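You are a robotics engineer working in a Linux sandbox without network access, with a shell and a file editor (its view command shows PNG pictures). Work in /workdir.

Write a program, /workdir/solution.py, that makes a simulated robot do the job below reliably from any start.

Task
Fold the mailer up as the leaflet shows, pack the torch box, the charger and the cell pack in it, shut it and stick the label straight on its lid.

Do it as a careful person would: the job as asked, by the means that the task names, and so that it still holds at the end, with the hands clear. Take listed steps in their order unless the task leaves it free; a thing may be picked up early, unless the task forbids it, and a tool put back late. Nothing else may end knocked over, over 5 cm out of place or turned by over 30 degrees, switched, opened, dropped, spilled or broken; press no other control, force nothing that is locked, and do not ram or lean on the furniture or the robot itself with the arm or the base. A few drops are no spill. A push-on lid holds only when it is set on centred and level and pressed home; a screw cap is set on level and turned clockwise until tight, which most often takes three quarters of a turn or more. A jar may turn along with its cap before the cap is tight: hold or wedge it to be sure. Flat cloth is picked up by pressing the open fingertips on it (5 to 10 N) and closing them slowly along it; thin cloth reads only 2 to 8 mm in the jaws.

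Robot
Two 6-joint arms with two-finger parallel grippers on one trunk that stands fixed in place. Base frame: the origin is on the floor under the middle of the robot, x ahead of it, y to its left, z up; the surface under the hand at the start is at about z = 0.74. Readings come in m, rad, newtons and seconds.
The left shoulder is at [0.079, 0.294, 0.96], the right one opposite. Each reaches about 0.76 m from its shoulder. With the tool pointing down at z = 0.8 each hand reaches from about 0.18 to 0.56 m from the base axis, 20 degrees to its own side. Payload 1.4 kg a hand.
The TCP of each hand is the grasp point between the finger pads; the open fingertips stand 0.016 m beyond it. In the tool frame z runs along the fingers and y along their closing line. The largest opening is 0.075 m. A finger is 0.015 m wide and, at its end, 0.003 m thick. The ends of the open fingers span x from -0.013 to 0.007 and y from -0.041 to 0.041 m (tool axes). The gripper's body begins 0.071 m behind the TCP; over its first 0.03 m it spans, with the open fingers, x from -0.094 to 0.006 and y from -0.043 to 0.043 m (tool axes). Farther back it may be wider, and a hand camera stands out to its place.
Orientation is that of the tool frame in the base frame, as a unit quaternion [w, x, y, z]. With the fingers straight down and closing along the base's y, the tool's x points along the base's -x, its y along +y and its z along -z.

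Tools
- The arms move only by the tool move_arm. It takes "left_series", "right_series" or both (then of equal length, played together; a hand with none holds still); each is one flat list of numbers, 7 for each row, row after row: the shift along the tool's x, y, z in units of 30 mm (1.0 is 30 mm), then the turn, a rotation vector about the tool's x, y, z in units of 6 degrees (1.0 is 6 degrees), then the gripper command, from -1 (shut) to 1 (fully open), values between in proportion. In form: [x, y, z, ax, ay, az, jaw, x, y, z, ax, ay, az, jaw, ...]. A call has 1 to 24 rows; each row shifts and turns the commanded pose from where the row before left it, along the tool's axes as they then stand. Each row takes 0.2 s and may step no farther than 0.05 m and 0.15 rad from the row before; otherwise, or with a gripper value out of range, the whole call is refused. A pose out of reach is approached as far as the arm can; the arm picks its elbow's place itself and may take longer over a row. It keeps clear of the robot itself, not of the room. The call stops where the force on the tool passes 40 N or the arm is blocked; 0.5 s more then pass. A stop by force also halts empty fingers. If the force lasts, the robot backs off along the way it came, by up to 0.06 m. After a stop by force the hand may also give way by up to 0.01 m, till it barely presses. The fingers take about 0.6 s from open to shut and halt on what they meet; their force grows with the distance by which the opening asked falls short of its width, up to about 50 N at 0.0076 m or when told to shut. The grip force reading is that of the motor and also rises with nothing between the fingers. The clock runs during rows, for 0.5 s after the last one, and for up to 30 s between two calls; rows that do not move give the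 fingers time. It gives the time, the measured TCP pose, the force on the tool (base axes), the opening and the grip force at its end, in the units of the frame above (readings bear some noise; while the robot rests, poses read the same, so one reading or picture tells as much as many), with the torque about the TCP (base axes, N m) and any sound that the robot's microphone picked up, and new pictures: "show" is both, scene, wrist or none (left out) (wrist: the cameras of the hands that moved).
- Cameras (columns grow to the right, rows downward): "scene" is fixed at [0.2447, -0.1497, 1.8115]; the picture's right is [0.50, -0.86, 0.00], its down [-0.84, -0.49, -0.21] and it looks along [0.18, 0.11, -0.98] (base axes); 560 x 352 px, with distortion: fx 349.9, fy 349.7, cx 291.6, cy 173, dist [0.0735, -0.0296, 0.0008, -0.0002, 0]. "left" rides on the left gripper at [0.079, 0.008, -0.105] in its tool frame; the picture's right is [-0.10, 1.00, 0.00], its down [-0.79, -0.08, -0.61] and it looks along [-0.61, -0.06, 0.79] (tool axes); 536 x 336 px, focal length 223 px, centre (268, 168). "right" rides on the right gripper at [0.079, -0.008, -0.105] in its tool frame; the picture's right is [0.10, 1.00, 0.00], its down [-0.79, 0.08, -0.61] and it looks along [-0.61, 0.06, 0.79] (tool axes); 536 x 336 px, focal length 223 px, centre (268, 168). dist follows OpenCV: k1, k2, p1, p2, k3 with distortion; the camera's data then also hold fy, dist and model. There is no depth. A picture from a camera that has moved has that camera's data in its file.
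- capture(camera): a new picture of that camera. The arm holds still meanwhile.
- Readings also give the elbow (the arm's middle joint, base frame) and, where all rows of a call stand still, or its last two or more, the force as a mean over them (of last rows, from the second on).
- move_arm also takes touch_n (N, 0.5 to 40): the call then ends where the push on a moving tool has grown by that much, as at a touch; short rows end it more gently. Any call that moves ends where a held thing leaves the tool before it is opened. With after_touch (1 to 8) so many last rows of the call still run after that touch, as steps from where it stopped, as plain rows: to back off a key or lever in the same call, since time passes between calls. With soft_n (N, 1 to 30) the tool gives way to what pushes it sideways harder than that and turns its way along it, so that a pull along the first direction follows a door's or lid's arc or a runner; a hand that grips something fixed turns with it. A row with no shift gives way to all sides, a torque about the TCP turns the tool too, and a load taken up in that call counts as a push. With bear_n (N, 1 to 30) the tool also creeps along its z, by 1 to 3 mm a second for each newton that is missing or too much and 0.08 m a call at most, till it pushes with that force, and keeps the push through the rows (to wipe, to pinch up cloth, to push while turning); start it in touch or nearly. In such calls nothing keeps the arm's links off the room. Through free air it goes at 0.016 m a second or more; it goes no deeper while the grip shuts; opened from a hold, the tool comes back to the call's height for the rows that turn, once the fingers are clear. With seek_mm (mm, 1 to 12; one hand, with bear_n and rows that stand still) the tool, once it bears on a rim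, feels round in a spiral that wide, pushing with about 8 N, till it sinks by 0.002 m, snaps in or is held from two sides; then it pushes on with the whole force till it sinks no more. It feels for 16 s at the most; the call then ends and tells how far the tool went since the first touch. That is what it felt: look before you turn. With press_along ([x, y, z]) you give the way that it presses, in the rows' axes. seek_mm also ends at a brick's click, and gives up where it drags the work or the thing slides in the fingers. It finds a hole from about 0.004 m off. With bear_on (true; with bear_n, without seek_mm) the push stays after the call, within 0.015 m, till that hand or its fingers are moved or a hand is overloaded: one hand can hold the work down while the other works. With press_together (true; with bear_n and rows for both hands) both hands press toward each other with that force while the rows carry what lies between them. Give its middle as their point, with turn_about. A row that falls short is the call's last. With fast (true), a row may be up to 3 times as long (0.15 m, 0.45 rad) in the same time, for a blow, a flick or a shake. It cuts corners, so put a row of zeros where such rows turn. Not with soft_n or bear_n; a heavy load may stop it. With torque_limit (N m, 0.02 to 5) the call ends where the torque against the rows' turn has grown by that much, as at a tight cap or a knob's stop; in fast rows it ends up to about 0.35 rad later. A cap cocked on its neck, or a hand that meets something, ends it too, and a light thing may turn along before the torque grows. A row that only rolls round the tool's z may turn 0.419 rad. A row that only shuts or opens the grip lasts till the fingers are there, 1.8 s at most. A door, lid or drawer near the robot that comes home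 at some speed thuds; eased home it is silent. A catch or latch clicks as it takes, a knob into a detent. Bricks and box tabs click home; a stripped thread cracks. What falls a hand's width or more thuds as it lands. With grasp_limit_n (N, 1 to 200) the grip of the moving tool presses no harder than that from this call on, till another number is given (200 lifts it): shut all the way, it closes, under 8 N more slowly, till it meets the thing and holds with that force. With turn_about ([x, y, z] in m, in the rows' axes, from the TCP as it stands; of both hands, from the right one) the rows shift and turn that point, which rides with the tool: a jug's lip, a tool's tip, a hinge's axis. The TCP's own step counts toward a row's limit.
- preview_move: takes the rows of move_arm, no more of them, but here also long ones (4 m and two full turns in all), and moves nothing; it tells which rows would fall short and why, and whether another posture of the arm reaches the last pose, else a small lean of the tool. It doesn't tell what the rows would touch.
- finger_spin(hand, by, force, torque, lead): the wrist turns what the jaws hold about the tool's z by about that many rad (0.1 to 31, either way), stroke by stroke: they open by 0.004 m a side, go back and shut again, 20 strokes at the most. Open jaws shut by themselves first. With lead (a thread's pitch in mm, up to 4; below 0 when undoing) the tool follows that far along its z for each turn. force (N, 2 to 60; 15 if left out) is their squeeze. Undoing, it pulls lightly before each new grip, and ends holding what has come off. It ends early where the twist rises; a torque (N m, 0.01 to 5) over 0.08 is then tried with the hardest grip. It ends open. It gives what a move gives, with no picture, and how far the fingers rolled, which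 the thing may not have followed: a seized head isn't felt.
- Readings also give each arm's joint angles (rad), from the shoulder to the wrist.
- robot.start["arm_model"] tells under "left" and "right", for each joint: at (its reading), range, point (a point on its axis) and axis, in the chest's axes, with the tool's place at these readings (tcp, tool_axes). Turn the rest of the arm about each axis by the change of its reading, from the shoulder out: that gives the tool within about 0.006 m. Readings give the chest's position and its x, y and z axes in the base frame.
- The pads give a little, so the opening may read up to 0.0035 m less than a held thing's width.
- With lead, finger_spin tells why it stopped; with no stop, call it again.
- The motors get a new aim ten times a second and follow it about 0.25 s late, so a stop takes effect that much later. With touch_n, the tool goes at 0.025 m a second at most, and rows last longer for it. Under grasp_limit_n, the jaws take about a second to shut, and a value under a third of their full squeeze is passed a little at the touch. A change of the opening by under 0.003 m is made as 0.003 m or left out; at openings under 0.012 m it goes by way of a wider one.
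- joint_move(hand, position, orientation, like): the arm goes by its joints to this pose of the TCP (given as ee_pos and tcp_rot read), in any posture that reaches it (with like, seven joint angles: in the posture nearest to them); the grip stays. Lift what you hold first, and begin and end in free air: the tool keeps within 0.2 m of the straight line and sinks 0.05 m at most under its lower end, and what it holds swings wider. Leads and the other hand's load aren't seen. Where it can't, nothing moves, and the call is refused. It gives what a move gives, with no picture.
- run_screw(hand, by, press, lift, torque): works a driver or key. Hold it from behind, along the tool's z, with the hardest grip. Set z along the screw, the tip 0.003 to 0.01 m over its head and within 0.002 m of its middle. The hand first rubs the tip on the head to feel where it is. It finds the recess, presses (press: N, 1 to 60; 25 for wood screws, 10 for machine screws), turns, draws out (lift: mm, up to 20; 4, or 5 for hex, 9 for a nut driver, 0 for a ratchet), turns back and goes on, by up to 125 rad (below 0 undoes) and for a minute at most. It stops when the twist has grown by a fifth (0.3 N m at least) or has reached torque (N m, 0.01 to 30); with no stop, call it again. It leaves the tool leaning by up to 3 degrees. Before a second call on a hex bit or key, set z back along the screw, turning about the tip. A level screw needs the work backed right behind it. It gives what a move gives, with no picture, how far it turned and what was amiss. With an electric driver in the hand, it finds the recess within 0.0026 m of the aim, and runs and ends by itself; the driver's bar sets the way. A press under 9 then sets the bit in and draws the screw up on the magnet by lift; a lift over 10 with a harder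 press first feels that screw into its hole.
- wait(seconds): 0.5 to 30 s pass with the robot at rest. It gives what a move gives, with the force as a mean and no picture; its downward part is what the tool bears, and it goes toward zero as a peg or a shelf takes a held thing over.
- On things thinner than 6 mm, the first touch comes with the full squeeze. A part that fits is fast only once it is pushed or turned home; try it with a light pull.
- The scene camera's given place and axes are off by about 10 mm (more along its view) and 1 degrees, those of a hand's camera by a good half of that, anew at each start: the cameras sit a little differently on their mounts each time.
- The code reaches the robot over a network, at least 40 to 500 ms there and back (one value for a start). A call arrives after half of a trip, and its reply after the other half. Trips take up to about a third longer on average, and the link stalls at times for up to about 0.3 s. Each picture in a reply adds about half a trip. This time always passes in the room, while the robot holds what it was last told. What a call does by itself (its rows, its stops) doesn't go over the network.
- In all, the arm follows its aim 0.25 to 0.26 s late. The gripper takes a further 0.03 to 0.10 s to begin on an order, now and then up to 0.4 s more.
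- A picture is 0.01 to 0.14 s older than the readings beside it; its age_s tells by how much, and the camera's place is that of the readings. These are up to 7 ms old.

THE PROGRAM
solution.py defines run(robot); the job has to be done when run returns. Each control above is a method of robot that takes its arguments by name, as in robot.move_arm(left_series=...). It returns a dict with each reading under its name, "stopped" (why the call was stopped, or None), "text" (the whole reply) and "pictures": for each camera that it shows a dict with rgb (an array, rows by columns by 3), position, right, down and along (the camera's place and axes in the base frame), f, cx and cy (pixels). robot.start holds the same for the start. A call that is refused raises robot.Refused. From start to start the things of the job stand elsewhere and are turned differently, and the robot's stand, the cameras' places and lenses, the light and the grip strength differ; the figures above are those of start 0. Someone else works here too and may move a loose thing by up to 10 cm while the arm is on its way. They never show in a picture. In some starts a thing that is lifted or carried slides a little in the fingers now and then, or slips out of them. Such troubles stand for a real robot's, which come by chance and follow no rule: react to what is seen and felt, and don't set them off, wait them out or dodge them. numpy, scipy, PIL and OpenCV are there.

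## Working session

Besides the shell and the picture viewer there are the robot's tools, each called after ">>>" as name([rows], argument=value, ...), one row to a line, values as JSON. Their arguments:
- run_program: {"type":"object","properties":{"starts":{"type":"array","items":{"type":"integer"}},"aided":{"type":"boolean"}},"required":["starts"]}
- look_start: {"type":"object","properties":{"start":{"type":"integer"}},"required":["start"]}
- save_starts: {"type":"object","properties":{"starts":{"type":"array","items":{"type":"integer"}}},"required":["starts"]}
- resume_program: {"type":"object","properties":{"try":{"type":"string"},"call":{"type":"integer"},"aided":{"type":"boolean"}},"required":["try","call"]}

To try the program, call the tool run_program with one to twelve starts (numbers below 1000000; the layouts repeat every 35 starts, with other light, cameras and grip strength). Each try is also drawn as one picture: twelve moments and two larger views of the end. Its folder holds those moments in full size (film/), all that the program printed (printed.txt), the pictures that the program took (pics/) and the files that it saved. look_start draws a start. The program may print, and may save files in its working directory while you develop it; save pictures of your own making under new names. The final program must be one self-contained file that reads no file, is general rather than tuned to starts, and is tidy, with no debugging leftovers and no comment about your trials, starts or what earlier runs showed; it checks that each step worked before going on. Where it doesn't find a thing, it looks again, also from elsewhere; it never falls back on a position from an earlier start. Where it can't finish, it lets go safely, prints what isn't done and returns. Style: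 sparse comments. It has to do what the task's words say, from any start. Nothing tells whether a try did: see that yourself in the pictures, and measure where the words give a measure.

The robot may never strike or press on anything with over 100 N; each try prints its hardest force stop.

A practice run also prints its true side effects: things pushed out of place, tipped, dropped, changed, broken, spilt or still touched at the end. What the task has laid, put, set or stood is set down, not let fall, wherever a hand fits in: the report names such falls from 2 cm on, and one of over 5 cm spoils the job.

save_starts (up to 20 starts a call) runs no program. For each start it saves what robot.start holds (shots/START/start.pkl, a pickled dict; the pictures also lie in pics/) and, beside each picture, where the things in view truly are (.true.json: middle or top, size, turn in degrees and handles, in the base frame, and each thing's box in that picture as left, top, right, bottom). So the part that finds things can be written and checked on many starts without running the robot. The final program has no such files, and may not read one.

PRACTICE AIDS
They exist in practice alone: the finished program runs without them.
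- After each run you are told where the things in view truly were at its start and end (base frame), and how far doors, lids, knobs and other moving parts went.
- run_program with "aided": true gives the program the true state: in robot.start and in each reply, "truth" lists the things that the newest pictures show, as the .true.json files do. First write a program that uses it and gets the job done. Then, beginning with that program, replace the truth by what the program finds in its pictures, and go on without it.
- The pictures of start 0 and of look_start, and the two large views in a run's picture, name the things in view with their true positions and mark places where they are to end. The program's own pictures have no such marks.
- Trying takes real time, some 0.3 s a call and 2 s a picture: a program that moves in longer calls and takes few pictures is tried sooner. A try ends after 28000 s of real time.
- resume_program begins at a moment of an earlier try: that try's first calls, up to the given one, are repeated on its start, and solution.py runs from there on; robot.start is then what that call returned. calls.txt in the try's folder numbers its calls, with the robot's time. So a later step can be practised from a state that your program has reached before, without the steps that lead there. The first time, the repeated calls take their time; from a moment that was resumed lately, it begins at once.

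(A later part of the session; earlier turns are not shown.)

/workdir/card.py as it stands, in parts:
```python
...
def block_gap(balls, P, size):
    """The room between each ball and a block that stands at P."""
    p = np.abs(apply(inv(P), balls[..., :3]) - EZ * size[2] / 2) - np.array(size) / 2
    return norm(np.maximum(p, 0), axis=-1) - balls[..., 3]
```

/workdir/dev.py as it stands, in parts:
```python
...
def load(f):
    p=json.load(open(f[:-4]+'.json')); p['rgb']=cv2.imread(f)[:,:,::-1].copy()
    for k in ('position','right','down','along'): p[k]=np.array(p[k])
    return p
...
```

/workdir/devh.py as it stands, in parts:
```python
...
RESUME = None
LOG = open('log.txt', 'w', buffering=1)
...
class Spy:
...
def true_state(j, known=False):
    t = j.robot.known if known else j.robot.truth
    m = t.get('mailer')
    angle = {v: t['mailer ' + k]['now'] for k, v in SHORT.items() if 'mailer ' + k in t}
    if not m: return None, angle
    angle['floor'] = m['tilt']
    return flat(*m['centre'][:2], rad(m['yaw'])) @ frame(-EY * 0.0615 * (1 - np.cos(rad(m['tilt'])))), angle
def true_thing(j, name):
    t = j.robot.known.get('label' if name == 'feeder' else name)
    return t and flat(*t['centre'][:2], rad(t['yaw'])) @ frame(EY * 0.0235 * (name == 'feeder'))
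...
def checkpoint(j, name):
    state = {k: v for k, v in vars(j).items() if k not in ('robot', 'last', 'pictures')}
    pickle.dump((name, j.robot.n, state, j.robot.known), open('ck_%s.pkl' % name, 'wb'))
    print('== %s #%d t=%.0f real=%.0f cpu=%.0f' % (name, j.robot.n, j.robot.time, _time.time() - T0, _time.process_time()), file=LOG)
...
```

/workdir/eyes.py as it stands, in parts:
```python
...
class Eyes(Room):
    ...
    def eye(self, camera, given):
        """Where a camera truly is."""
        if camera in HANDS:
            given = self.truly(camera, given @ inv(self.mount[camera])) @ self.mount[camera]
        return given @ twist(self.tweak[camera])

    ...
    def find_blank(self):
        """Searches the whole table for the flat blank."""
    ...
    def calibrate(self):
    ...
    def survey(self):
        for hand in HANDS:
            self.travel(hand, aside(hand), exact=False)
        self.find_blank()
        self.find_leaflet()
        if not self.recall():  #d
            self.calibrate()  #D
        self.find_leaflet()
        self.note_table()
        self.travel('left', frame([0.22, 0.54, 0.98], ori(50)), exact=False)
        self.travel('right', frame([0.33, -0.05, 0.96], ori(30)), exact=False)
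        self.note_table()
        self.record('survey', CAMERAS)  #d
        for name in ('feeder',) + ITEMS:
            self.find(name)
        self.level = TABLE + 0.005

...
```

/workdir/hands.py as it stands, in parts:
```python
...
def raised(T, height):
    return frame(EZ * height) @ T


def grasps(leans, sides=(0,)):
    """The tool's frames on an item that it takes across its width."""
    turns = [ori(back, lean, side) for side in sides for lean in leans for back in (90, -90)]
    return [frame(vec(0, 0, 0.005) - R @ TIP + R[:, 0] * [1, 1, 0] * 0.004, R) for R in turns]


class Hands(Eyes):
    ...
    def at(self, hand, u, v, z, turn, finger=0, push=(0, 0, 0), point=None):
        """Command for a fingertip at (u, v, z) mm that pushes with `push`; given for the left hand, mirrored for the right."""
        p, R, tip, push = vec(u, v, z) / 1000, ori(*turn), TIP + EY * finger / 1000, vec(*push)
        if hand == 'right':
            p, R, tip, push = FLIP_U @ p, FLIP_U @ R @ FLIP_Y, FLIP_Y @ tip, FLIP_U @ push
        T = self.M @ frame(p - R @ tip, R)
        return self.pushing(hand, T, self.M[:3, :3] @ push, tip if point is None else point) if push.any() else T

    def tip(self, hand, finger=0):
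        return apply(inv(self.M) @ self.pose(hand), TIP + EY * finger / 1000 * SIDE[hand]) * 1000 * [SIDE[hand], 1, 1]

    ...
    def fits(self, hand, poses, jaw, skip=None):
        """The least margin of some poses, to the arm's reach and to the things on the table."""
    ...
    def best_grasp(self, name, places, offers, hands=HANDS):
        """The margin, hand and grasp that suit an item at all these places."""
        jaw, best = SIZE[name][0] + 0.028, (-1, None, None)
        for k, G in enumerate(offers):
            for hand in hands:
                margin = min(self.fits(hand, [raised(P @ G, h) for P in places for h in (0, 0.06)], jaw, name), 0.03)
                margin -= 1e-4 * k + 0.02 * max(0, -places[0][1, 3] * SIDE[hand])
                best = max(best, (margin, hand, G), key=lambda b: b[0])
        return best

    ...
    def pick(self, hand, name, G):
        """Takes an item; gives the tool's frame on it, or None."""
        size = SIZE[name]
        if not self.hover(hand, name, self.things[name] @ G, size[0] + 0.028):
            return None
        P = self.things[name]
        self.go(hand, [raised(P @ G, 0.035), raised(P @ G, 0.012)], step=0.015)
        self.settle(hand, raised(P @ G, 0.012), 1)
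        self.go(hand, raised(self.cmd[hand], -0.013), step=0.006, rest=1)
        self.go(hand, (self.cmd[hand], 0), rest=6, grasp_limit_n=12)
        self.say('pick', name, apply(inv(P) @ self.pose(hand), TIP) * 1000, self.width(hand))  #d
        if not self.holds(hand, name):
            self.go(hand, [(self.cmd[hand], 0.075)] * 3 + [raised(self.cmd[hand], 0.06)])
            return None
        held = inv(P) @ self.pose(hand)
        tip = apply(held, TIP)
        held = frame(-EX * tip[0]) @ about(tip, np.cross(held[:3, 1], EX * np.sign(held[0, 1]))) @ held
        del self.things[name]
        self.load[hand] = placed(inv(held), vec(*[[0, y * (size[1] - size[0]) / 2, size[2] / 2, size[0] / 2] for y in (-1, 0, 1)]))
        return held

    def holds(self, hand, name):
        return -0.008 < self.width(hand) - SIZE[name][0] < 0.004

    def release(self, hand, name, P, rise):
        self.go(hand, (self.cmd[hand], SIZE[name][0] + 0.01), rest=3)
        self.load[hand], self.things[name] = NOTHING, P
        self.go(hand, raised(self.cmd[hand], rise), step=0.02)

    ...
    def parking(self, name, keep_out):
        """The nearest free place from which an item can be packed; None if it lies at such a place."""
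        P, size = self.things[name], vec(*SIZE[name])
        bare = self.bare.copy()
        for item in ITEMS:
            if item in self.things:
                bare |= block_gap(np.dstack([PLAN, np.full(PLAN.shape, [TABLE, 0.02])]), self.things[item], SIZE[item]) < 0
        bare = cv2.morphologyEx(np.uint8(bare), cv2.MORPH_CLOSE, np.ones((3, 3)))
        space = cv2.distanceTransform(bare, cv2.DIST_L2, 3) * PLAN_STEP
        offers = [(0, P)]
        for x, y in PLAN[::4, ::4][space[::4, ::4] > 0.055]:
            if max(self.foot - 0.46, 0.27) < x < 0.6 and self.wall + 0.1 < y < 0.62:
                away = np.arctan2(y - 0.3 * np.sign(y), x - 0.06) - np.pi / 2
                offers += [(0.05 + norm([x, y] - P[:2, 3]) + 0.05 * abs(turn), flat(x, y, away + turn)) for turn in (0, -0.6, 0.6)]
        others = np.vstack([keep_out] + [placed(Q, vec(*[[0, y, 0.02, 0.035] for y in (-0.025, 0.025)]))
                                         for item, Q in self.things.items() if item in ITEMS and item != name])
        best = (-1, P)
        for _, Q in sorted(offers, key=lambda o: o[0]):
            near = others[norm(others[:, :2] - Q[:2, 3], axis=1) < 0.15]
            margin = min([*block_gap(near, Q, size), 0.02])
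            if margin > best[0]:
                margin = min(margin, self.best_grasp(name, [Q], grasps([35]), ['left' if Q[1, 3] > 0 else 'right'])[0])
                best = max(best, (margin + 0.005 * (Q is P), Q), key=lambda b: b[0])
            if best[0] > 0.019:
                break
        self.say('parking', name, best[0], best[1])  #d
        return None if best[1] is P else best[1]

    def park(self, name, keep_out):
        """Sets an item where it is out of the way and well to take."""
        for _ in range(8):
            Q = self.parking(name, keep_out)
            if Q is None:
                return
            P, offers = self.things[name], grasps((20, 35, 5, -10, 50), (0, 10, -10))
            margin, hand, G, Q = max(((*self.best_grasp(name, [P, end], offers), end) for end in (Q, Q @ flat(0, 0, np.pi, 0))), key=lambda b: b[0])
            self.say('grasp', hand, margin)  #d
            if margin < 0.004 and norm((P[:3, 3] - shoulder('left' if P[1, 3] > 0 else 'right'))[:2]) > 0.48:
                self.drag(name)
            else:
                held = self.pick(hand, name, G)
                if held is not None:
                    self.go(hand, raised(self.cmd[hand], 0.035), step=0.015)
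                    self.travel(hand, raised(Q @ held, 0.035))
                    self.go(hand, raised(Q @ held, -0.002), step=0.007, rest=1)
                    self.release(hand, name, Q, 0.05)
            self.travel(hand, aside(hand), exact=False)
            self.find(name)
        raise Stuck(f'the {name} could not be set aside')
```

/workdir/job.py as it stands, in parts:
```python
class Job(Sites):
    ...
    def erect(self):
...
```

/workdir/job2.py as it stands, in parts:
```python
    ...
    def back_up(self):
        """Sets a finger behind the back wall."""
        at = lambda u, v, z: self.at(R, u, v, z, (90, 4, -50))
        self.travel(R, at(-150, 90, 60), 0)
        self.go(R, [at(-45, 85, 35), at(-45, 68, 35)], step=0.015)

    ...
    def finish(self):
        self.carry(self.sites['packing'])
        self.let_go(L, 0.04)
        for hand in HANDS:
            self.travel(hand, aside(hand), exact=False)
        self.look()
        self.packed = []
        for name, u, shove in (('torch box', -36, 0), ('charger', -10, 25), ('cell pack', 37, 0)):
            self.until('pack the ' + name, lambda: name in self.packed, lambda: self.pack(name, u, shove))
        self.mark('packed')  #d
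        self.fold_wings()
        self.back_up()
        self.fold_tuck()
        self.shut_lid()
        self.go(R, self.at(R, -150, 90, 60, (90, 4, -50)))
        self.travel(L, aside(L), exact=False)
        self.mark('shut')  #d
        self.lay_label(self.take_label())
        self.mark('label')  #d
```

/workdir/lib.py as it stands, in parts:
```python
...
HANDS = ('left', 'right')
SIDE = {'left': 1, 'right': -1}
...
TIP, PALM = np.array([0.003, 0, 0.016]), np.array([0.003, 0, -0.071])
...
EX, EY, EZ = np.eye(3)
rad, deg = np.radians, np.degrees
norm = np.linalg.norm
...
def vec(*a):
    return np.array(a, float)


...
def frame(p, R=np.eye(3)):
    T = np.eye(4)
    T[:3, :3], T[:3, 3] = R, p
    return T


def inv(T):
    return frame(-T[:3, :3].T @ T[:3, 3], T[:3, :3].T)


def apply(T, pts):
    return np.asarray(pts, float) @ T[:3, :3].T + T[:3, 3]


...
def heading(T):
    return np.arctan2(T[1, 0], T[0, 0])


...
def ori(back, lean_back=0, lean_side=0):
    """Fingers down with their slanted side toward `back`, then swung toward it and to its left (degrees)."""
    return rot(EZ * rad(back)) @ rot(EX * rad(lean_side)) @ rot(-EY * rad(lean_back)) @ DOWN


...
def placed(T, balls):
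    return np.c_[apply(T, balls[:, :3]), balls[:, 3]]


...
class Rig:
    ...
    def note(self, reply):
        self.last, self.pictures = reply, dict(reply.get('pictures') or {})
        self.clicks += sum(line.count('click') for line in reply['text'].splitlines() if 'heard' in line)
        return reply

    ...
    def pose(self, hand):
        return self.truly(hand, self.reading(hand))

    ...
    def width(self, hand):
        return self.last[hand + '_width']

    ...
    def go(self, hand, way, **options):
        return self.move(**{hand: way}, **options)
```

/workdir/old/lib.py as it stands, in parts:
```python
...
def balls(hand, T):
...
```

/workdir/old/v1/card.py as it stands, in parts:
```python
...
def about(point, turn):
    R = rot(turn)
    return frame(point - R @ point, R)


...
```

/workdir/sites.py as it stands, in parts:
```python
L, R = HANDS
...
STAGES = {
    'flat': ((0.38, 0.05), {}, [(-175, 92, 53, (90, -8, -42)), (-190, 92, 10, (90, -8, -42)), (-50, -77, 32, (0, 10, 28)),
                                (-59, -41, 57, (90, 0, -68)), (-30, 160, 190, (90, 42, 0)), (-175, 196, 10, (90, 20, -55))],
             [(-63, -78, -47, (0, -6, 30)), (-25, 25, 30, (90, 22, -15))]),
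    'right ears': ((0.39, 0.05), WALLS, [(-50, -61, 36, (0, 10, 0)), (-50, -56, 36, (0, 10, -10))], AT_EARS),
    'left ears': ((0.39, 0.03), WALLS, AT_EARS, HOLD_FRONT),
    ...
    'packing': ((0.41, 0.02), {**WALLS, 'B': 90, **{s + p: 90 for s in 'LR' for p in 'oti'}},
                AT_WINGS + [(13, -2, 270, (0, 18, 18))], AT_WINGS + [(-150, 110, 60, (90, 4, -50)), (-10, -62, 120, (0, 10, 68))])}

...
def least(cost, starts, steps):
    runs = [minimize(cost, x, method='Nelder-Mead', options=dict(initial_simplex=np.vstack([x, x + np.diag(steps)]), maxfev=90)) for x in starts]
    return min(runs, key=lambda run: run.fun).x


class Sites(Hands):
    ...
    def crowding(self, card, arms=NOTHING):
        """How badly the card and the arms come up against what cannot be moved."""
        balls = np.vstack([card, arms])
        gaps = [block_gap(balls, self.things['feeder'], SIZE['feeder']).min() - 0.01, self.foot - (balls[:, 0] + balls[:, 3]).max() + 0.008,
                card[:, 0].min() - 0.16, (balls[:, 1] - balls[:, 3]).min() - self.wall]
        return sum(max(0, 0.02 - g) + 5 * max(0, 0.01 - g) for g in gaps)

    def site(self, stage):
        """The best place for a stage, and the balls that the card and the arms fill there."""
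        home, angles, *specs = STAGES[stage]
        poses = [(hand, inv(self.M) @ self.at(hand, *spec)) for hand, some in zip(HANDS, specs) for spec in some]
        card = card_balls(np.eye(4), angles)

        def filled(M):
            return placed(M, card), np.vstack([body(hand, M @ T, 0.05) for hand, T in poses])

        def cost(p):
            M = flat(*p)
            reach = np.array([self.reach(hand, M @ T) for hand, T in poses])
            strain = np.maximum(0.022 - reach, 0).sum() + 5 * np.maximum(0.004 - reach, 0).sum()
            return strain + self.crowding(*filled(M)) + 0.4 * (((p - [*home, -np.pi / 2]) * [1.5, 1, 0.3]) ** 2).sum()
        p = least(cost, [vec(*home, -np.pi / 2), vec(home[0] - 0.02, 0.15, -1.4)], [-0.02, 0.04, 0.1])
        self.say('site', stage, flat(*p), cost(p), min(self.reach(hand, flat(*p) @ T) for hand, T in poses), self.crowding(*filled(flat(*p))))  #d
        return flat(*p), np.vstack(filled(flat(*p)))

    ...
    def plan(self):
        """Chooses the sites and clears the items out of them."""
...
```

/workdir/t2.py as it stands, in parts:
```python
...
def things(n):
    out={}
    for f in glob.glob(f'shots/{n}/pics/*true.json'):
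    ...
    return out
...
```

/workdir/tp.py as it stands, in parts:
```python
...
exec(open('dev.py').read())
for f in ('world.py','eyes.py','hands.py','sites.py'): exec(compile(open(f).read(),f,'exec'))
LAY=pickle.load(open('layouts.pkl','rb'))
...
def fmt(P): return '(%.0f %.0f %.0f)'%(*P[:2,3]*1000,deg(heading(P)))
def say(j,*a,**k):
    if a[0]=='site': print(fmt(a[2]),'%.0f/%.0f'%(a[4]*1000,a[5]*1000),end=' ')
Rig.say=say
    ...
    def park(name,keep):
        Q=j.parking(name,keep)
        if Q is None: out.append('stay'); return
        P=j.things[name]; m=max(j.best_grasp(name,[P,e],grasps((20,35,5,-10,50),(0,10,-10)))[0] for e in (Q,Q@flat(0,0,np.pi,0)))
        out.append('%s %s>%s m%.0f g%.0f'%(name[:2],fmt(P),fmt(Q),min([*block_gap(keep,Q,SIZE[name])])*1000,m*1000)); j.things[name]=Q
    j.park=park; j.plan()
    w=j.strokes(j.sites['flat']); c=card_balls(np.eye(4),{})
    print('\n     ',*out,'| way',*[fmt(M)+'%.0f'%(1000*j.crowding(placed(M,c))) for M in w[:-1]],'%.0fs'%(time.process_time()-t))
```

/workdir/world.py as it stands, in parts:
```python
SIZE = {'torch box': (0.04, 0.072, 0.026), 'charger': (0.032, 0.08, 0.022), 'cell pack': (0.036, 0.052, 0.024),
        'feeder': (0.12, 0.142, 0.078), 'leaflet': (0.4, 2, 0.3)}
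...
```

```bash
cd /workdir && python - <<'E'
s=open('card.py').read()
s=s.replace("return norm(np.maximum(p, 0), axis=-1) - balls[..., 3]","return norm(np.maximum(p, 0), axis=-1) + np.minimum(p[..., :2].max(-1), 0) * (p[..., 2] < 0) - balls[..., 3]")
open('card.py','w').write(s)
s=open('sites.py').read()
s=s.replace("p = least(cost, [vec(*home, -np.pi / 2), vec(home[0] - 0.02, 0.15, -1.4)], [-0.02, 0.04, 0.1])","""grid = [vec(home[0] + x, y, rad(yaw)) for x in (0, -0.03) for y in np.arange(-0.06, 0.3, 0.04) for yaw in (-90, -80)]
        p = least(cost, sorted(grid, key=cost)[:2], [0.015, 0.02, -0.08])""")
s=s.replace("(-150, 110, 60, (90, 4, -50))","(-45, 100, 35, (90, 4, -38))")
open('sites.py','w').write(s)
s=open('job2.py').read()
s=s.replace("self.at(R, u, v, z, (90, 4, -50))","self.at(R, u, v, z, (90, 4, -38))").replace("at(-150, 90, 60), 0)","at(-45, 105, 70), 0)").replace("self.go(R, self.at(R, -150, 90, 60, (90, 4, -50)))","self.go(R, self.at(R, -60, 100, 90, (90, 4, -38)))")
open('job2.py','w').write(s)
s=open('hands.py').read()
s=s.replace('''def grasps(leans, sides=(0,)):
    """The tool's frames on an item that it takes across its width."""
    turns = [ori(back, lean, side) for side in sides for lean in leans for back in (90, -90)]
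    return [frame(vec(0, 0, 0.005) - R @ TIP + R[:, 0] * [1, 1, 0] * 0.004, R) for R in turns]
''','''def grasps(leans, sides=(0,), backs=(90, -90)):
    """The tool's frames on an item that it takes."""
    turns = [ori(back, lean, side) for side in sides for lean in leans for back in backs]
    return [frame(vec(0, 0, 0.005) - R @ TIP + R[:, 0] * [1, 1, 0] * 0.004, R) for R in turns]


def span(name, G):
    return SIZE[name][int(abs(G[1, 1]) > 0.7)]
''')
s=s.replace('''        jaw, best = SIZE[name][0] + 0.028, (-1, None, None)
        for k, G in enumerate(offers):
            for hand in hands:
                margin = min(self.fits(hand, [raised(P @ G, h) for P in places for h in (0, 0.06)], jaw, name), 0.03)
                margin -= 1e-4 * k + 0.02 * max(0, -places[0][1, 3] * SIDE[hand])
''','''        best = (-9, None, None)
        for k, G in enumerate(offers):
            for hand in hands:
                margin = min(self.fits(hand, [raised(P @ G, h) for P in places for h in (0, 0.04)], span(name, G) + 0.025, name), 0.025)
                margin *= 1 - 0.006 * k - max(0, -places[0][1, 3] * SIDE[hand])
''')
s=s.replace("self.things[name] @ G, size[0] + 0.028)","self.things[name] @ G, span(name, G) + 0.028)")
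s=s.replace("if not self.holds(hand, name):","if not self.holds(hand, span(name, G)):")
s=s.replace('''        tip = apply(held, TIP)
        held = frame(-EX * tip[0]) @ about(tip, np.cross(held[:3, 1], EX * np.sign(held[0, 1]))) @ held
''','''        tip, across = apply(held, TIP), np.round(G[:3, 1])
        held = frame(-across * (tip @ across)) @ about(tip, np.cross(held[:3, 1], across)) @ held
''')
s=s.replace('''    def holds(self, hand, name):
        return -0.008 < self.width(hand) - SIZE[name][0] < 0.004
''','''    def holds(self, hand, width):
        return -0.008 < self.width(hand) - width < 0.004
''')
s=s.replace("(self.cmd[hand], SIZE[name][0] + 0.01), rest=3)","(self.cmd[hand], max(self.width(hand), SIZE[name][0]) + 0.01), rest=3)")
s=s.replace("grasps((20, 35, 5, -10, 50), (0, 10, -10))","grasps((20, 35, 5, -10, 50), (0, 10, -10), (90, -90, 0, 180)[:4 if SIZE[name][1] < 0.06 else 2])")
s=s.replace("grasps([35]), [","grasps([35, 30]), [").replace("best[0] > 0.019","best[0] > 0.0175").replace("margin + 0.005 * (Q is P)","margin + 0.008 * (Q is P)")
open('hands.py','w').write(s)
s=open('tp.py').read()
s=s.replace("(0,10,-10)))","(0,10,-10),(90,-90,0,180)[:4 if name[1]=='e' else 2]))")
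s=s.replace("if a[0]=='site': print(fmt(a[2]),'%.0f/%.0f'%(a[4]*1000,a[5]*1000),end=' ')","if a[0]=='site' and (a[4]<.015 or a[5]>.003): print(a[1],fmt(a[2]),'%.0f/%.0f'%(a[4]*1000,a[5]*1000),end=' ')")
s=s.replace("out.append('%s %s>%s m%.0f g%.0f'%(name[:2],fmt(P),fmt(Q),min([*block_gap(keep,Q,SIZE[name])])*1000,m*1000));","mm=min([*block_gap(keep,Q,SIZE[name])]); out.append('%s %s>%s m%.0f g%.0f'%(name[:2],fmt(P),fmt(Q),mm*1000,m*1000) if min(m,mm)<.012 else 'move');")
s=s.replace("print('\\n     ',*out,'| way',*[fmt(M)+'%.0f'%(1000*j.crowding(placed(M,c))) for M in w[:-1]],'%.0fs'%(time.process_time()-t))","print(*out,*[fmt(M)+'%.0f'%(1000*j.crowding(placed(M,c))) for M in w[:-1] if j.crowding(placed(M,c))>0])")
open('tp.py','w').write(s)
E
python tp.py $(seq 0 17) > /tmp/a.txt & python tp.py $(seq 18 34) > /tmp/b.txt; wait; cat /tmp/a.txt /tmp/b.txt
```

```text
0 0.75 stay move move
1 0.75 stay move move
2 0.7000000000000001 move move move
3 0.7000000000000001 move move move
4 0.7000000000000001 move move move
5 0.7000000000000001 move move stay
6 0.75 move ce (426 -411 -3)>(418 -412 -107) m112 g8 move
7 0.8 stay stay stay
8 0.7000000000000001 stay move move
9 0.7000000000000001 move stay move
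10 0.7000000000000001 move stay stay
11 0.7000000000000001 ce (256 -198 -74)>(274 -172 -25) m25 g12 move move
12 0.75 stay move move
13 0.75 stay move to (593 89 47)>(530 -268 -86) m18 g-67
14 0.75 stay move stay
15 0.75 ce (227 -404 -120)>(306 -412 -149) m105 g10 stay move
16 0.75 move move move
17 0.75 stay move move
18 0.8 stay move move
19 0.75 stay stay move
20 0.8 move move move
21 0.75 stay move move
22 0.75 move move stay
23 0.8 move move move
24 0.75 move stay move
25 0.75 move stay move
26 0.75 stay stay move
27 0.8 move move stay
28 0.65 flat (352 77 -90) 4/45 move stay move
29 0.7000000000000001 ce (271 -166 -99)>(274 -172 -25) m22 g8 move move
30 0.75 packing (386 93 -81) 7/10 move move move
31 0.65 flat (352 145 -90) 4/44 move move move
32 0.75 move move stay
33 0.8 move move move
34 0.75 move move move
```

```bash
cd /workdir && python - <<'E'
s=open('sites.py').read()
s=s.replace("max(0, 0.02 - g) + 5 * max(0, 0.01 - g)","max(0, 0.02 - g) + 15 * max(0, 0.01 - g)")
open('sites.py','w').write(s)
s=open('hands.py').read()
s=s.replace("self.wall + 0.1 < y < 0.62:","self.wall + 0.1 < y < 0.62 and y * P[1, 3] > 0:")
s=s.replace("margin + 0.008 * (Q is P)","margin + 0.011 * (Q is P)")
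open('hands.py','w').write(s)
s=open('devh.py').read()
s+='''
TRUE_LOOK = True
CALIBS = {}
def start_key(j): return tuple(np.round(np.r_[j.robot.start['pictures']['scene']['position'], j.robot.start['left_ee_pos'][:2]], 2).tolist())
def recall(j):
    j.key, j.gauge = start_key(j), None
    if j.key in CALIBS:
        j.flaws, j.tweak = CALIBS[j.key]; j.cmd = {h: j.pose(h) for h in HANDS}; j.find_blank()
        return True
def gauge(j):
    if getattr(j, 'gauge', None) is None:
        M = true_state(j, True)[0]
        j.gauge = np.eye(4) if M is None else j.M @ inv(M)
        pickle.dump((j.key, (j.flaws, j.tweak)), open('calib.pkl', 'wb'))
    return j.gauge
def off(j, name, P):
    Q = true_thing(j, name)
    if Q is None: return ''
    D = inv(gauge(j) @ Q) @ P
    return 'off %.0f %.0f %.0f' % (*D[:2, 3] * 1000, (deg(heading(D)) + 90) % 180 - 90)
def true_place(j, name):
    M, P = true_state(j, True)[0], true_thing(j, name)
    return '' if M is None or P is None else fmt(inv(M) @ P) + ' z%.0f' % (j.robot.known[name]['centre'][2] * 1000 - 740)
def judge(j, fit):
    M, angle = true_state(j)
    text = 'q%.2f/%d' % (fit.quality, fit.found)
    if M is not None:
        D = inv(gauge(j) @ M) @ j.M
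        text += ' dM %.0f %.0f %.1f' % (*D[:2, 3] * 1000, deg(heading(D)))
    text += ''.join(' %s%+.0f' % (k, j.angle[k] - v) for k, v in angle.items() if abs(j.angle[k] - v) > 4)
    print('   look #%d' % j.robot.n, text, file=LOG)
    if TRUE_LOOK:
        if M is not None: j.M, fit.quality = gauge(j) @ M, 1
        j.angle.update(angle)
STOP_AT = None
class Done(Exception): pass
def mark(j, name):
    j.say(name); checkpoint(j, name)
    if name == STOP_AT: raise Done(name)
for _f in (recall, off, true_place, judge, mark): setattr(Rig, _f.__name__, _f)
def guarded(work):
    try: work()
    except Done: pass
    except Exception as e:
        print(traceback.format_exc(limit=-3), file=LOG); print('ENDED', repr(e))
def resumed(robot):
    name, n, state, known = pickle.loads(zlib.decompress(base64.b64decode(RESUME)))
    j = Job.__new__(Job); vars(j).update(state); j.robot = Spy(robot); j.robot.n = n; j.robot.known = {**known, **j.robot.known}; j.note(robot.start)
    return j
'''
open('devh.py','w').write(s)
s=open('eyes.py').read()
s=s.replace("            self.calibrate()  #D\n","            self.calibrate()  #D\n        gauge(self)  #d\n")
open('eyes.py','w').write(s)
E
cat > b.sh <<'E'
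#!/bin/bash
# b.sh main.py : builds the dev solution, with cached calibrations
python - <<'P'
import glob,pickle,base64,zlib
C={}
for f in sorted(glob.glob('runs/*/calib.pkl')):
    try: k,v=pickle.load(open(f,'rb')); C[k]=v
    except Exception: pass
open('calibs.py','w').write('\nCALIBS = pickle.loads(zlib.decompress(base64.b64decode(%r)))\n'%base64.b64encode(zlib.compress(pickle.dumps(C))))
P
./mk.sh lib.py card.py see.py world.py eyes.py hands.py sites.py job.py job2.py devh.py calibs.py "$@"
E
chmod +x b.sh
cat > res.py <<'E'
# res.py TRY NAME -> resume.py holds the checkpoint; prints the call number
import sys,pickle,base64,zlib
raw=open(f'runs/{sys.argv[1]}/ck_{sys.argv[2]}.pkl','rb').read()
print('call',pickle.loads(raw)[1]); open('resume.py','w').write('\nRESUME = %r\n'%base64.b64encode(zlib.compress(raw)))
E
cat > m6.py <<'E'

def run(robot):
    j = Job(Spy(robot))
    def work():
        j.survey(); j.mark('survey'); j.plan(); j.mark('parked'); j.erect(); j.finish()
    guarded(work)
E
./b.sh m6.py
```

```text
built
```

>>> run_program(starts=[1,9,4,17], aided=true)

```text
start 1: the program ran to its end; ended at 301 s after 133 calls; force stops 0; side effects: none; picture: runs/100_start1/film.png
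truly, at the start (base frame, m): mailer middle [0.411, 0.055, 0.741], turned -83.0 degrees; torch box middle [0.312, 0.351, 0.753], turned 141.0 degrees; mailer inside top [0.415, 0.055, 0.743], turned -83.0 degrees; charger middle [0.607, 0.314, 0.751], turned 164.0 degrees; cell pack middle [0.317, -0.252, 0.752], turned -79.0 degrees; label middle [0.479, -0.366, 0.815], turned -77.0 degrees; mailer right front ear middle [0.334, -0.078, 0.741], turned to -0.0 degrees (shut 90.0, open 0.0); mailer right wall top middle [0.43, -0.109, 0.741], turned to 0.0 degrees (shut 90.0, open 0.0); mailer right inner wall middle [0.434, -0.143, 0.741], turned to 0.0 degrees (shut 90.0, open 0.0); mailer right outer wall middle [0.426, -0.075, 0.741], turned to 0.0 degrees (shut 90.0, open 0.0); mailer left front ear middle [0.306, 0.166, 0.741], turned to -0.0 degrees (shut 90.0, open 0.0); mailer front wall middle [0.319, 0.044, 0.741], turned to 0.0 degrees (shut 90.0, open 0.0); mailer left outer wall middle [0.396, 0.184, 0.741], turned to 0.0 degrees (shut 90.0, open 0.0); mailer left wall top middle [0.392, 0.218, 0.741], turned to 0.0 degrees (shut 90.0, open 0.0); mailer left inner wall middle [0.388, 0.252, 0.741], turned to 0.0 degrees (shut 90.0, open 0.0); mailer right back ear middle [0.517, -0.056, 0.741], turned to 0.0 degrees (shut 90.0, open 0.0)
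truly, at the end (base frame, m): mailer middle [0.411, 0.055, 0.741], turned -83.0 degrees; torch box middle [0.312, 0.351, 0.753], turned 141.0 degrees; mailer inside top [0.415, 0.055, 0.743], turned -83.0 degrees; charger middle [0.607, 0.314, 0.751], turned 164.0 degrees; cell pack middle [0.353, -0.248, 0.752], turned 101.0 degrees; label middle [0.479, -0.366, 0.815], turned -77.0 degrees; mailer left inner wall middle [0.388, 0.252, 0.741], turned to 0.0 degrees (shut 90.0, open 0.0); label feeder middle [0.514, -0.358, 0.777], turned -77.0 degrees; mailer left wall top middle [0.392, 0.218, 0.741], turned to 0.0 degrees (shut 90.0, open 0.0); black lead middle [0.374, 0.545, 0.743]; mailer left outer wall middle [0.396, 0.184, 0.741], turned to 0.0 degrees (shut 90.0, open 0.0); mailer left front ear middle [0.306, 0.166, 0.741], turned to -0.0 degrees (shut 90.0, open 0.0); black plug middle [0.486, 0.517, 0.746], turned -90.0 degrees; mailer right inner wall middle [0.434, -0.143, 0.741], turned to 0.0 degrees (shut 90.0, open 0.0); mailer left back ear middle [0.488, 0.187, 0.741], turned to 0.0 degrees (shut 90.0, open 0.0); black plug middle [0.486, 0.573, 0.746], turned -90.0 degrees
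truly, parts that move: mailer right front ear turns from 90 (shut) to 0 (open) degrees: -0 at the start, -0 to -0 on the way, -0 at the end; mailer right wall top turns from 90 (shut) to 0 (open) degrees: 0 at the start, 0 to 0 on the way, 0 at the end; mailer right inner wall turns from 90 (shut) to 0 (open) degrees: 0 at the start, 0 to 0 on the way, 0 at the end; mailer right outer wall turns from 90 (shut) to 0 (open) degrees: 0 at the start, 0 to 0 on the way, 0 at the end; mailer left front ear turns from 90 (shut) to 0 (open) degrees: -0 at the start, -0 to -0 on the way, -0 at the end; mailer front wall turns from 90 (shut) to 0 (open) degrees: 0 at the start, 0 to 0 on the way, 0 at the end; mailer left outer wall turns from 90 (shut) to 0 (open) degrees: 0 at the start, 0 to 0 on the way, 0 at the end; mailer left wall top turns from 90 (shut) to 0 (open) degrees: 0 at the start, 0 to 0 on the way, 0 at the end
ENDED Stuck('the charger could not be set aside')

start 9: the program ran to its end; ended at 923 s after 478 calls; force stops 0; side effects: none; picture: runs/100_start9/film.png
truly, at the start (base frame, m): mailer middle [0.335, 0.061, 0.741], turned -92.0 degrees; torch box middle [0.37, 0.479, 0.753], turned -96.0 degrees; mailer inside top [0.339, 0.061, 0.743], turned -92.0 degrees; charger middle [0.268, 0.321, 0.751], turned -28.0 degrees; cell pack middle [0.323, -0.251, 0.752], turned -175.0 degrees; label middle [0.483, -0.166, 0.815], turned -111.0 degrees; mailer right front ear middle [0.24, -0.059, 0.741], turned to -0.0 degrees (shut 90.0, open 0.0); mailer right outer wall middle [0.331, -0.069, 0.741], turned to 0.0 degrees (shut 90.0, open 0.0); mailer right wall top middle [0.33, -0.104, 0.741], turned to 0.0 degrees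 (shut 90.0, open 0.0); mailer right inner wall middle [0.329, -0.138, 0.741], turned to 0.0 degrees (shut 90.0, open 0.0); mailer front wall middle [0.242, 0.063, 0.741], turned to 0.0 degrees (shut 90.0, open 0.0); mailer right back ear middle [0.423, -0.064, 0.741], turned to 0.0 degrees (shut 90.0, open 0.0); mailer left wall top middle [0.339, 0.225, 0.741], turned to 0.0 degrees (shut 90.0, open 0.0); mailer left inner wall middle [0.34, 0.26, 0.741], turned to 0.0 degrees (shut 90.0, open 0.0); mailer left outer wall middle [0.338, 0.191, 0.741], turned to 0.0 degrees (shut 90.0, open 0.0); mailer back wall middle [0.428, 0.058, 0.741], turned to -0.0 degrees (shut 90.0, open 0.0)
truly, at the end (base frame, m): mailer middle [0.453, 0.218, 0.741], turned -81.0 degrees; torch box middle [0.445, 0.253, 0.756], turned -80.0 degrees; mailer inside top [0.457, 0.218, 0.743], turned -81.0 degrees; charger middle [0.276, 0.518, 0.751], turned -10.0 degrees; cell pack middle [0.323, -0.251, 0.752], turned -175.0 degrees; label middle [0.483, -0.166, 0.815], turned -111.0 degrees; mailer right front ear middle [0.407, 0.104, 0.781], turned to 67.2 degrees (shut 90.0, open 0.0); mailer right wall top middle [0.477, 0.055, 0.742], turned to 0.2 degrees (shut 90.0, open 0.0); mailer right outer wall middle [0.472, 0.089, 0.742], turned to 0.0 degrees (shut 90.0, open 0.0); mailer right inner wall middle [0.482, 0.021, 0.742], turned to 0.4 degrees (shut 90.0, open 0.0); mailer front wall middle [0.371, 0.206, 0.765], turned to 49.0 degrees (shut 90.0, open 0.0); mailer right lid wing middle [0.565, 0.132, 0.855], turned to 53.0 degrees (shut 90.0, open 0.0); label feeder middle [0.516, -0.179, 0.777], turned -111.0 degrees; mailer right back ear middle [0.545, 0.109, 0.769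], turned to 13.9 degrees (shut 90.0, open 0.0); mailer left front ear middle [0.378, 0.303, 0.782], turned to 88.3 degrees (shut 90.0, open 0.0); mailer back wall middle [0.533, 0.23, 0.767], turned to 52.3 degrees (shut 90.0, open 0.0)
truly, parts that move: mailer right front ear turns from 90 (shut) to 0 (open) degrees: -0 at the start, -0 to 162.4 on the way, 67.2 at the end; mailer right outer wall turns from 90 (shut) to 0 (open) degrees: 0 at the start, -1.1 to 2.4 on the way, 0 at the end; mailer right wall top turns from 90 (shut) to 0 (open) degrees: 0 at the start, 0 to 0.5 on the way, 0.2 at the end; mailer right inner wall turns from 90 (shut) to 0 (open) degrees: 0 at the start, -0.1 to 0.6 on the way, 0.4 at the end; mailer front wall turns from 90 (shut) to 0 (open) degrees: 0 at the start, 0 to 91.4 on the way, 49 at the end; mailer right back ear turns from 90 (shut) to 0 (open) degrees: 0 at the start, -1.1 to 14.1 on the way, 13.9 at the end; mailer left wall top turns from 90 (shut) to 0 (open) degrees: 0 at the start, 0 to 64.9 on the way, 25.7 at the end; mailer left inner wall turns from 90 (shut) to 0 (open) degrees: 0 at the start, 0 to 82.1 on the way, 41.2 at the end
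ENDED Stuck('the charger is nowhere to be seen')

start 4: the program ran to its end; ended at 229 s after 117 calls; force stops 0; side effects: none; picture: runs/100_start4/film.png
truly, at the start (base frame, m): mailer middle [0.496, 0.15, 0.741], turned 121.0 degrees; torch box middle [0.302, 0.296, 0.753], turned -10.0 degrees; mailer inside top [0.493, 0.148, 0.743], turned 121.0 degrees; charger middle [0.577, 0.391, 0.751], turned -52.0 degrees; cell pack middle [0.285, -0.137, 0.752], turned 34.0 degrees; label middle [0.506, -0.225, 0.815], turned -78.0 degrees; mailer tuck flap middle [0.262, 0.011, 0.741], turned to -0.0 degrees (shut 90.0, open 0.0); mailer right back ear middle [0.355, 0.208, 0.741], turned to 0.0 degrees (shut 90.0, open 0.0); mailer lid middle [0.338, 0.056, 0.741], turned to -0.0 degrees (shut 90.0, open 0.0); mailer left lid wing middle [0.393, -0.04, 0.741], turned to 0.0 degrees (shut 90.0, open 0.0); mailer right lid wing middle [0.28, 0.15, 0.741], turned to 0.0 degrees (shut 90.0, open 0.0); mailer right inner wall middle [0.394, 0.321, 0.741], turned to 0.0 degrees (shut 90.0, open 0.0); mailer right wall top middle [0.412, 0.292, 0.741], turned to 0.0 degrees (shut 90.0, open 0.0); mailer right outer wall middle [0.43, 0.262, 0.741], turned to 0.0 degrees (shut 90.0, open 0.0); mailer back wall middle [0.416, 0.102, 0.741], turned to -0.0 degrees (shut 90.0, open 0.0); mailer left back ear middle [0.48, -0.002, 0.741], turned to 0.0 degrees (shut 90.0, open 0.0)
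truly, at the end (base frame, m): mailer middle [0.496, 0.15, 0.741], turned 121.0 degrees; torch box middle [0.302, 0.296, 0.753], turned -10.0 degrees; mailer inside top [0.493, 0.148, 0.743], turned 121.0 degrees; charger middle [0.577, 0.391, 0.751], turned -52.0 degrees; cell pack middle [0.285, -0.137, 0.752], turned 34.0 degrees; label middle [0.506, -0.225, 0.815], turned -78.0 degrees; mailer left lid wing middle [0.393, -0.04, 0.741], turned to 0.0 degrees (shut 90.0, open 0.0); mailer back wall middle [0.416, 0.102, 0.741], turned to -0.0 degrees (shut 90.0, open 0.0); mailer tuck flap middle [0.262, 0.011, 0.741], turned to -0.0 degrees (shut 90.0, open 0.0); mailer lid middle [0.338, 0.056, 0.741], turned to -0.0 degrees (shut 90.0, open 0.0); mailer right back ear middle [0.355, 0.208, 0.741], turned to 0.0 degrees (shut 90.0, open 0.0); mailer right lid wing middle [0.28, 0.15, 0.741], turned to 0.0 degrees (shut 90.0, open 0.0); mailer left back ear middle [0.48, -0.002, 0.741], turned to 0.0 degrees (shut 90.0, open 0.0); mailer right outer wall middle [0.43, 0.262, 0.741], turned to 0.0 degrees (shut 90.0, open 0.0); mailer right wall top middle [0.412, 0.292, 0.741], turned to 0.0 degrees (shut 90.0, open 0.0); mailer right inner wall middle [0.394, 0.321, 0.741], turned to 0.0 degrees (shut 90.0, open 0.0)
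truly, parts that move: mailer tuck flap turns from 90 (shut) to 0 (open) degrees: -0 at the start, -0 to -0 on the way, -0 at the end; mailer right back ear turns from 90 (shut) to 0 (open) degrees: 0 at the start, 0 to 0 on the way, 0 at the end; mailer lid turns from 90 (shut) to 0 (open) degrees: -0 at the start, -0 to -0 on the way, -0 at the end; mailer left lid wing turns from 90 (shut) to 0 (open) degrees: 0 at the start, 0 to 0 on the way, 0 at the end; mailer right lid wing turns from 90 (shut) to 0 (open) degrees: 0 at the start, 0 to 0 on the way, 0 at the end; mailer right inner wall turns from 90 (shut) to 0 (open) degrees: 0 at the start, 0 to 0 on the way, 0 at the end; mailer right wall top turns from 90 (shut) to 0 (open) degrees: 0 at the start, 0 to 0 on the way, 0 at the end; mailer right outer wall turns from 90 (shut) to 0 (open) degrees: 0 at the start, 0 to 0 on the way, 0 at the end
ENDED Stuck('the cell pack is nowhere to be seen')

start 17: the program ran to its end; ended at 296 s after 158 calls; force stops 0; side effects: none; picture: runs/100_start17/film.png
truly, at the start (base frame, m): mailer middle [0.375, 0.008, 0.741], turned -106.0 degrees; torch box middle [0.353, 0.31, 0.753], turned 34.0 degrees; mailer inside top [0.378, 0.007, 0.743], turned -106.0 degrees; charger middle [0.646, 0.305, 0.751], turned -141.0 degrees; cell pack middle [0.312, -0.443, 0.752], turned -22.0 degrees; label middle [0.475, -0.364, 0.815], turned -88.0 degrees; mailer right wall top middle [0.329, -0.151, 0.741], turned to 0.0 degrees (shut 90.0, open 0.0); mailer right inner wall middle [0.32, -0.184, 0.741], turned to 0.0 degrees (shut 90.0, open 0.0); mailer right outer wall middle [0.339, -0.117, 0.741], turned to 0.0 degrees (shut 90.0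, open 0.0); mailer right front ear middle [0.253, -0.085, 0.741], turned to -0.0 degrees (shut 90.0, open 0.0); mailer right back ear middle [0.429, -0.135, 0.741], turned to 0.0 degrees (shut 90.0, open 0.0); mailer front wall middle [0.285, 0.033, 0.741], turned to 0.0 degrees (shut 90.0, open 0.0); mailer left front ear middle [0.32, 0.151, 0.741], turned to -0.0 degrees (shut 90.0, open 0.0); mailer left outer wall middle [0.41, 0.133, 0.741], turned to 0.0 degrees (shut 90.0, open 0.0); mailer left wall top middle [0.42, 0.166, 0.741], turned to 0.0 degrees (shut 90.0, open 0.0); mailer back wall middle [0.464, -0.018, 0.741], turned to -0.0 degrees (shut 90.0, open 0.0)
truly, at the end (base frame, m): mailer middle [0.375, 0.008, 0.741], turned -106.0 degrees; torch box middle [0.324, 0.34, 0.753], turned 133.0 degrees; mailer inside top [0.378, 0.007, 0.743], turned -106.0 degrees; charger middle [0.646, 0.305, 0.751], turned -141.0 degrees; cell pack middle [0.312, -0.443, 0.752], turned -22.0 degrees; label middle [0.475, -0.364, 0.815], turned -88.0 degrees; mailer front wall middle [0.285, 0.033, 0.741], turned to 0.0 degrees (shut 90.0, open 0.0); mailer right front ear middle [0.253, -0.085, 0.741], turned to -0.0 degrees (shut 90.0, open 0.0); mailer right outer wall middle [0.339, -0.117, 0.741], turned to 0.0 degrees (shut 90.0, open 0.0); mailer right wall top middle [0.329, -0.151, 0.741], turned to 0.0 degrees (shut 90.0, open 0.0); mailer back wall middle [0.464, -0.018, 0.741], turned to -0.0 degrees (shut 90.0, open 0.0); mailer left front ear middle [0.32, 0.151, 0.741], turned to -0.0 degrees (shut 90.0, open 0.0); mailer right back ear middle [0.429, -0.135, 0.741], turned to 0.0 degrees (shut 90.0, open 0.0); mailer right inner wall middle [0.32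, -0.184, 0.741], turned to 0.0 degrees (shut 90.0, open 0.0); mailer left outer wall middle [0.41, 0.133, 0.741], turned to 0.0 degrees (shut 90.0, open 0.0); mailer left wall top middle [0.42, 0.166, 0.741], turned to 0.0 degrees (shut 90.0, open 0.0)
truly, parts that move: mailer right wall top turns from 90 (shut) to 0 (open) degrees: 0 at the start, 0 to 0 on the way, 0 at the end; mailer right inner wall turns from 90 (shut) to 0 (open) degrees: 0 at the start, 0 to 0 on the way, 0 at the end; mailer right outer wall turns from 90 (shut) to 0 (open) degrees: 0 at the start, 0 to 0 on the way, 0 at the end; mailer right front ear turns from 90 (shut) to 0 (open) degrees: -0 at the start, -0 to -0 on the way, -0 at the end; mailer right back ear turns from 90 (shut) to 0 (open) degrees: 0 at the start, 0 to 0 on the way, 0 at the end; mailer front wall turns from 90 (shut) to 0 (open) degrees: 0 at the start, 0 to 0 on the way, 0 at the end; mailer left front ear turns from 90 (shut) to 0 (open) degrees: -0 at the start, -0 to -0 on the way, -0 at the end; mailer left outer wall turns from 90 (shut) to 0 (open) degrees: 0 at the start, 0 to 0 on the way, 0 at the end
ENDED Stuck('the charger is nowhere to be seen')
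```

```bash
cd /workdir; for s in 1 4 17; do echo "--- $s"; cut -c1-170 runs/100_start$s/log.txt | grep -v '^[0-9]* 0\.' | sed 's/ | = .*//' | head -42; done
```

```text
--- 1
#3 blank 0.8736 194 0.8255 |  (411 55 -83)
#57 calibrated 23 0.8397 [0.325 0.923 -0.087 2.02 -2.96 -0.363] [-0.875 0.205 0.436 3.16 0.839 1.15]
#62 found feeder (488 -365 -78) off -1 4 0
#62 found torch box (306 344 140) off -2 3 -0
#62 found charger (594 312 -21) off 9 -5 -4
#62 found cell pack (305 -256 97) off 1 3 -3
#62 survey
== survey #62 t=147 real=212 cpu=14
#62 site flat (380 50 -90) 3.313e-10 0.0325 0
#62 site right ears (389 58 -90) 2.562e-05 0.07183 0
#62 site left ears (390 30 -90) 1.787e-10 0.07213 0
#62 site left side (450 50 -90) 3.7e-10 0.05249 0
#62 site right side (447 104 -91) 0.0002382 0.04459 0
#62 site packing (410 20 -90) 4.815e-36 0.02856 0
#62 parking cell pack 0.02 (338 -252 -80)
#62 grasp r 0.0247 tip 93 -81 203 F 2 -1 -1 w75.0
#64 hover cell pack (302 -255 100) off -0 0 -0
#68 pick cell pack [-1.82 0.275 3.41] 0.0517
#79 found cell pack (340 -251 100) off 0 -3 0
#79 parking cell pack 0.031 (340 -251 100)
#79 parking torch box 0.031 (306 344 140)
#79 parking charger 0.01817 (594 372 -82)
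#79 grasp l 0.0247 tip -504 -132 226 F 0 0 0 w75.0
#82 hover charger (747 628 174) off -45 -351 11
#86 found charger (595 309 163) off 7 -1 0
#86 parking charger 0.01817 (594 372 -82)
#86 grasp l 0.02455 tip -317 -60 189 F 1 -2 -1 w60.1
#89 hover charger (752 625 -12) off -50 -349 5
#93 found charger (596 309 -16) off 6 -1 1
#93 parking charger 0.01817 (594 372 -82)
#93 grasp l 0.0238 tip -317 -62 193 F -1 2 2 w60.1
#95 hover charger (741 609 170) off -45 -331 7
#99 found charger (596 310 163) off 7 -2 -0
#99 parking charger 0.01817 (594 372 -82)
#99 grasp l 0.02455 tip -318 -61 193 F 1 2 -0 w60.1
#102 hover charger (751 622 177) off -50 -346 14
#106 found charger (597 309 -16) off 6 -2 1
#106 parking charger 0.01817 (594 372 -82)
#106 grasp l 0.0238 tip -316 -63 191 F 0 2 1 w60.1
#108 hover charger (743 614 166) off -44 -337 3
#112 found charger (596 309 -16) off 6 -2 1
#112 parking charger 0.01817 (594 372 -82)
--- 4
#3 blank 0.888 214 0.9068 |  (496 150 121)
#56 calibrated 23 0.831 [-0.523 0.332 0.323 2.7 1.62 0.396] [0.55 0.409 0.69 2.76 -1.68 -1.98]
#61 found feeder (515 -220 -79) off -1 -2 -0
#61 found torch box (290 293 -12) off -0 -2 -2
#61 found charger (567 393 -54) off -2 3 -2
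#64 found cell pack (274 -141 35) off -1 -3 1
#64 survey
== survey #64 t=148 real=216 cpu=14
#64 site flat (365 82 -90) 0.001335 0.02198 0.0006941
#64 site right ears (377 179 -81) 0.00771 0.0269 0
#64 site left ears (385 86 -89) 0.001267 0.05678 0
#64 site left side (446 98 -89) 0.0009397 0.04929 0
#64 site right side (440 233 -98) 0.01016 0.02254 0
#64 site packing (410 20 -90) 1.735e-07 0.02727 0
#64 parking cell pack 0.02 (274 -188 -28)
#64 grasp r 0.025 tip -358 397 206 F 1 0 0 w75.0
#72 found cell pack (273 -141 33) off -2 -3 -1
#76 found cell pack (273 -141 34) off -2 -3 0
#76 parking cell pack 0.02 (274 -188 -28)
#76 grasp r 0.025 tip -344 411 188 F -0 1 -0 w64.0
   ! #112 left hand : row 13 (row 13: the arm would meet the other arm; short by 0.005 m and 0.0 rad)
   ! #113 left hand : row 1 (row 1: the arm would meet the other arm; short by 0.028 m and 0.017 rad)
   ! #114 left hand : row 1 (row 1: the arm would meet the other arm; short by 0.029 m and 0.017 rad)
Traceback (most recent call last):
  File "solution.py", line 1028, in pick
    if not self.hover(hand, name, self.things[name] @ G, span(name, G) + 0.028):
           ~~~~~~~~~~^^^^^^^^^^^^^^^^^^^^^^^^^^^^^^^^^^^^^^^^^^^^^^^^^^^^^^^^^^
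  File "solution.py", line 1018, in hover
    self.find(name)
    ~~~~~~~~~^^^^^^
  File "solution.py", line 909, in find
    raise Stuck(f'the {name} is nowhere to be seen')
<run_path>.Stuck: the cell pack is nowhere to be seen

--- 17
#3 blank 0.9269 216 0.9114 |  (375 8 -106)
#58 calibrated 24 0.8437 [-0.572 0.637 -0.0108 -3.46 1.61 -1.13] [0.0226 1.01 -0.165 -2.77 -1.19 -1.5]
#63 found feeder (511 -364 -88) off -1 -1 0
#63 found torch box (369 308 32) off -0 -1 -1
#63 found charger (659 298 43) off 5 2 4
#63 found cell pack (325 -443 -25) off 0 1 -3
#63 survey
== survey #63 t=146 real=218 cpu=14
#63 site flat (380 50 -90) 1.443e-10 0.02687 0
#63 site right ears (390 50 -90) 6.005e-11 0.05911 0
#63 site left ears (390 30 -90) 1.787e-10 0.05926 0
#63 site left side (450 50 -90) 3.374e-10 0.0355 0
#63 site right side (450 104 -90) 0.000228 0.03573 0
#63 site packing (410 20 -90) 4.815e-36 0.02904 0
#63 parking cell pack 0.031 (325 -443 -25)
#63 parking torch box 0.02 (338 340 -47)
#63 grasp l 0.02485 tip -461 -315 224 F 0 0 0 w75.1
#67 hover torch box (369 308 34) off -1 -0 0
#71 pick torch box [0.757 1.9 1.37] 0.0394
#81 found torch box (338 339 133) off 1 1 1
#81 parking torch box 0.031 (338 339 133)
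#81 parking charger 0.01819 (594 372 -82)
#81 grasp l 0.02365 tip -316 -178 194 F 0 -0 -1 w50.5
#89 found charger (657 304 -138) off 3 -5 4
#93 found charger (657 304 42) off 3 -5 3
#93 parking charger 0.01819 (594 372 -82)
#93 grasp l 0.02365 tip -324 -182 191 F -0 1 0 w60.3
#101 found charger (540 661 177) off -129 -356 -42
#105 found charger (540 662 -5) off -130 -357 -43
#105 parking charger 0.02 (546 452 -73)
#105 grasp l 0.0238 tip -318 -175 190 F -0 1 -0 w60.3
#120 found charger (247 -531 0) off 845 391 -38
   ! #153 left hand : row 15 (row 15: the arm would meet the other arm; short by 0.01 m and 0.017 rad)
   ! #154 left hand : row 1 (row 1: the arm would meet the other arm; short by 0.022 m and 0.017 rad)
   ! #155 left hand : row 1 (row 1: the arm would meet the other arm; short by 0.029 m and 0.0 rad)
Traceback (most recent call last):
  File "solution.py", line 1209, in plan
    self.park(name, self.keep_out[self.keep_out[:, 2] - self.keep_out[:, 3] < TABLE + 0.05])
    ~~~~~~~~~^^^^^^^^^^^^^^^^^^^^^^^^^^^^^^^^^^^^^^^^^^^^^^^^^^^^^^^^^^^^^^^^^^^^^^^^^^^^^^^
  File "solution.py", line 1118, in park
    self.find(name)
    ~~~~~~~~~^^^^^^
```

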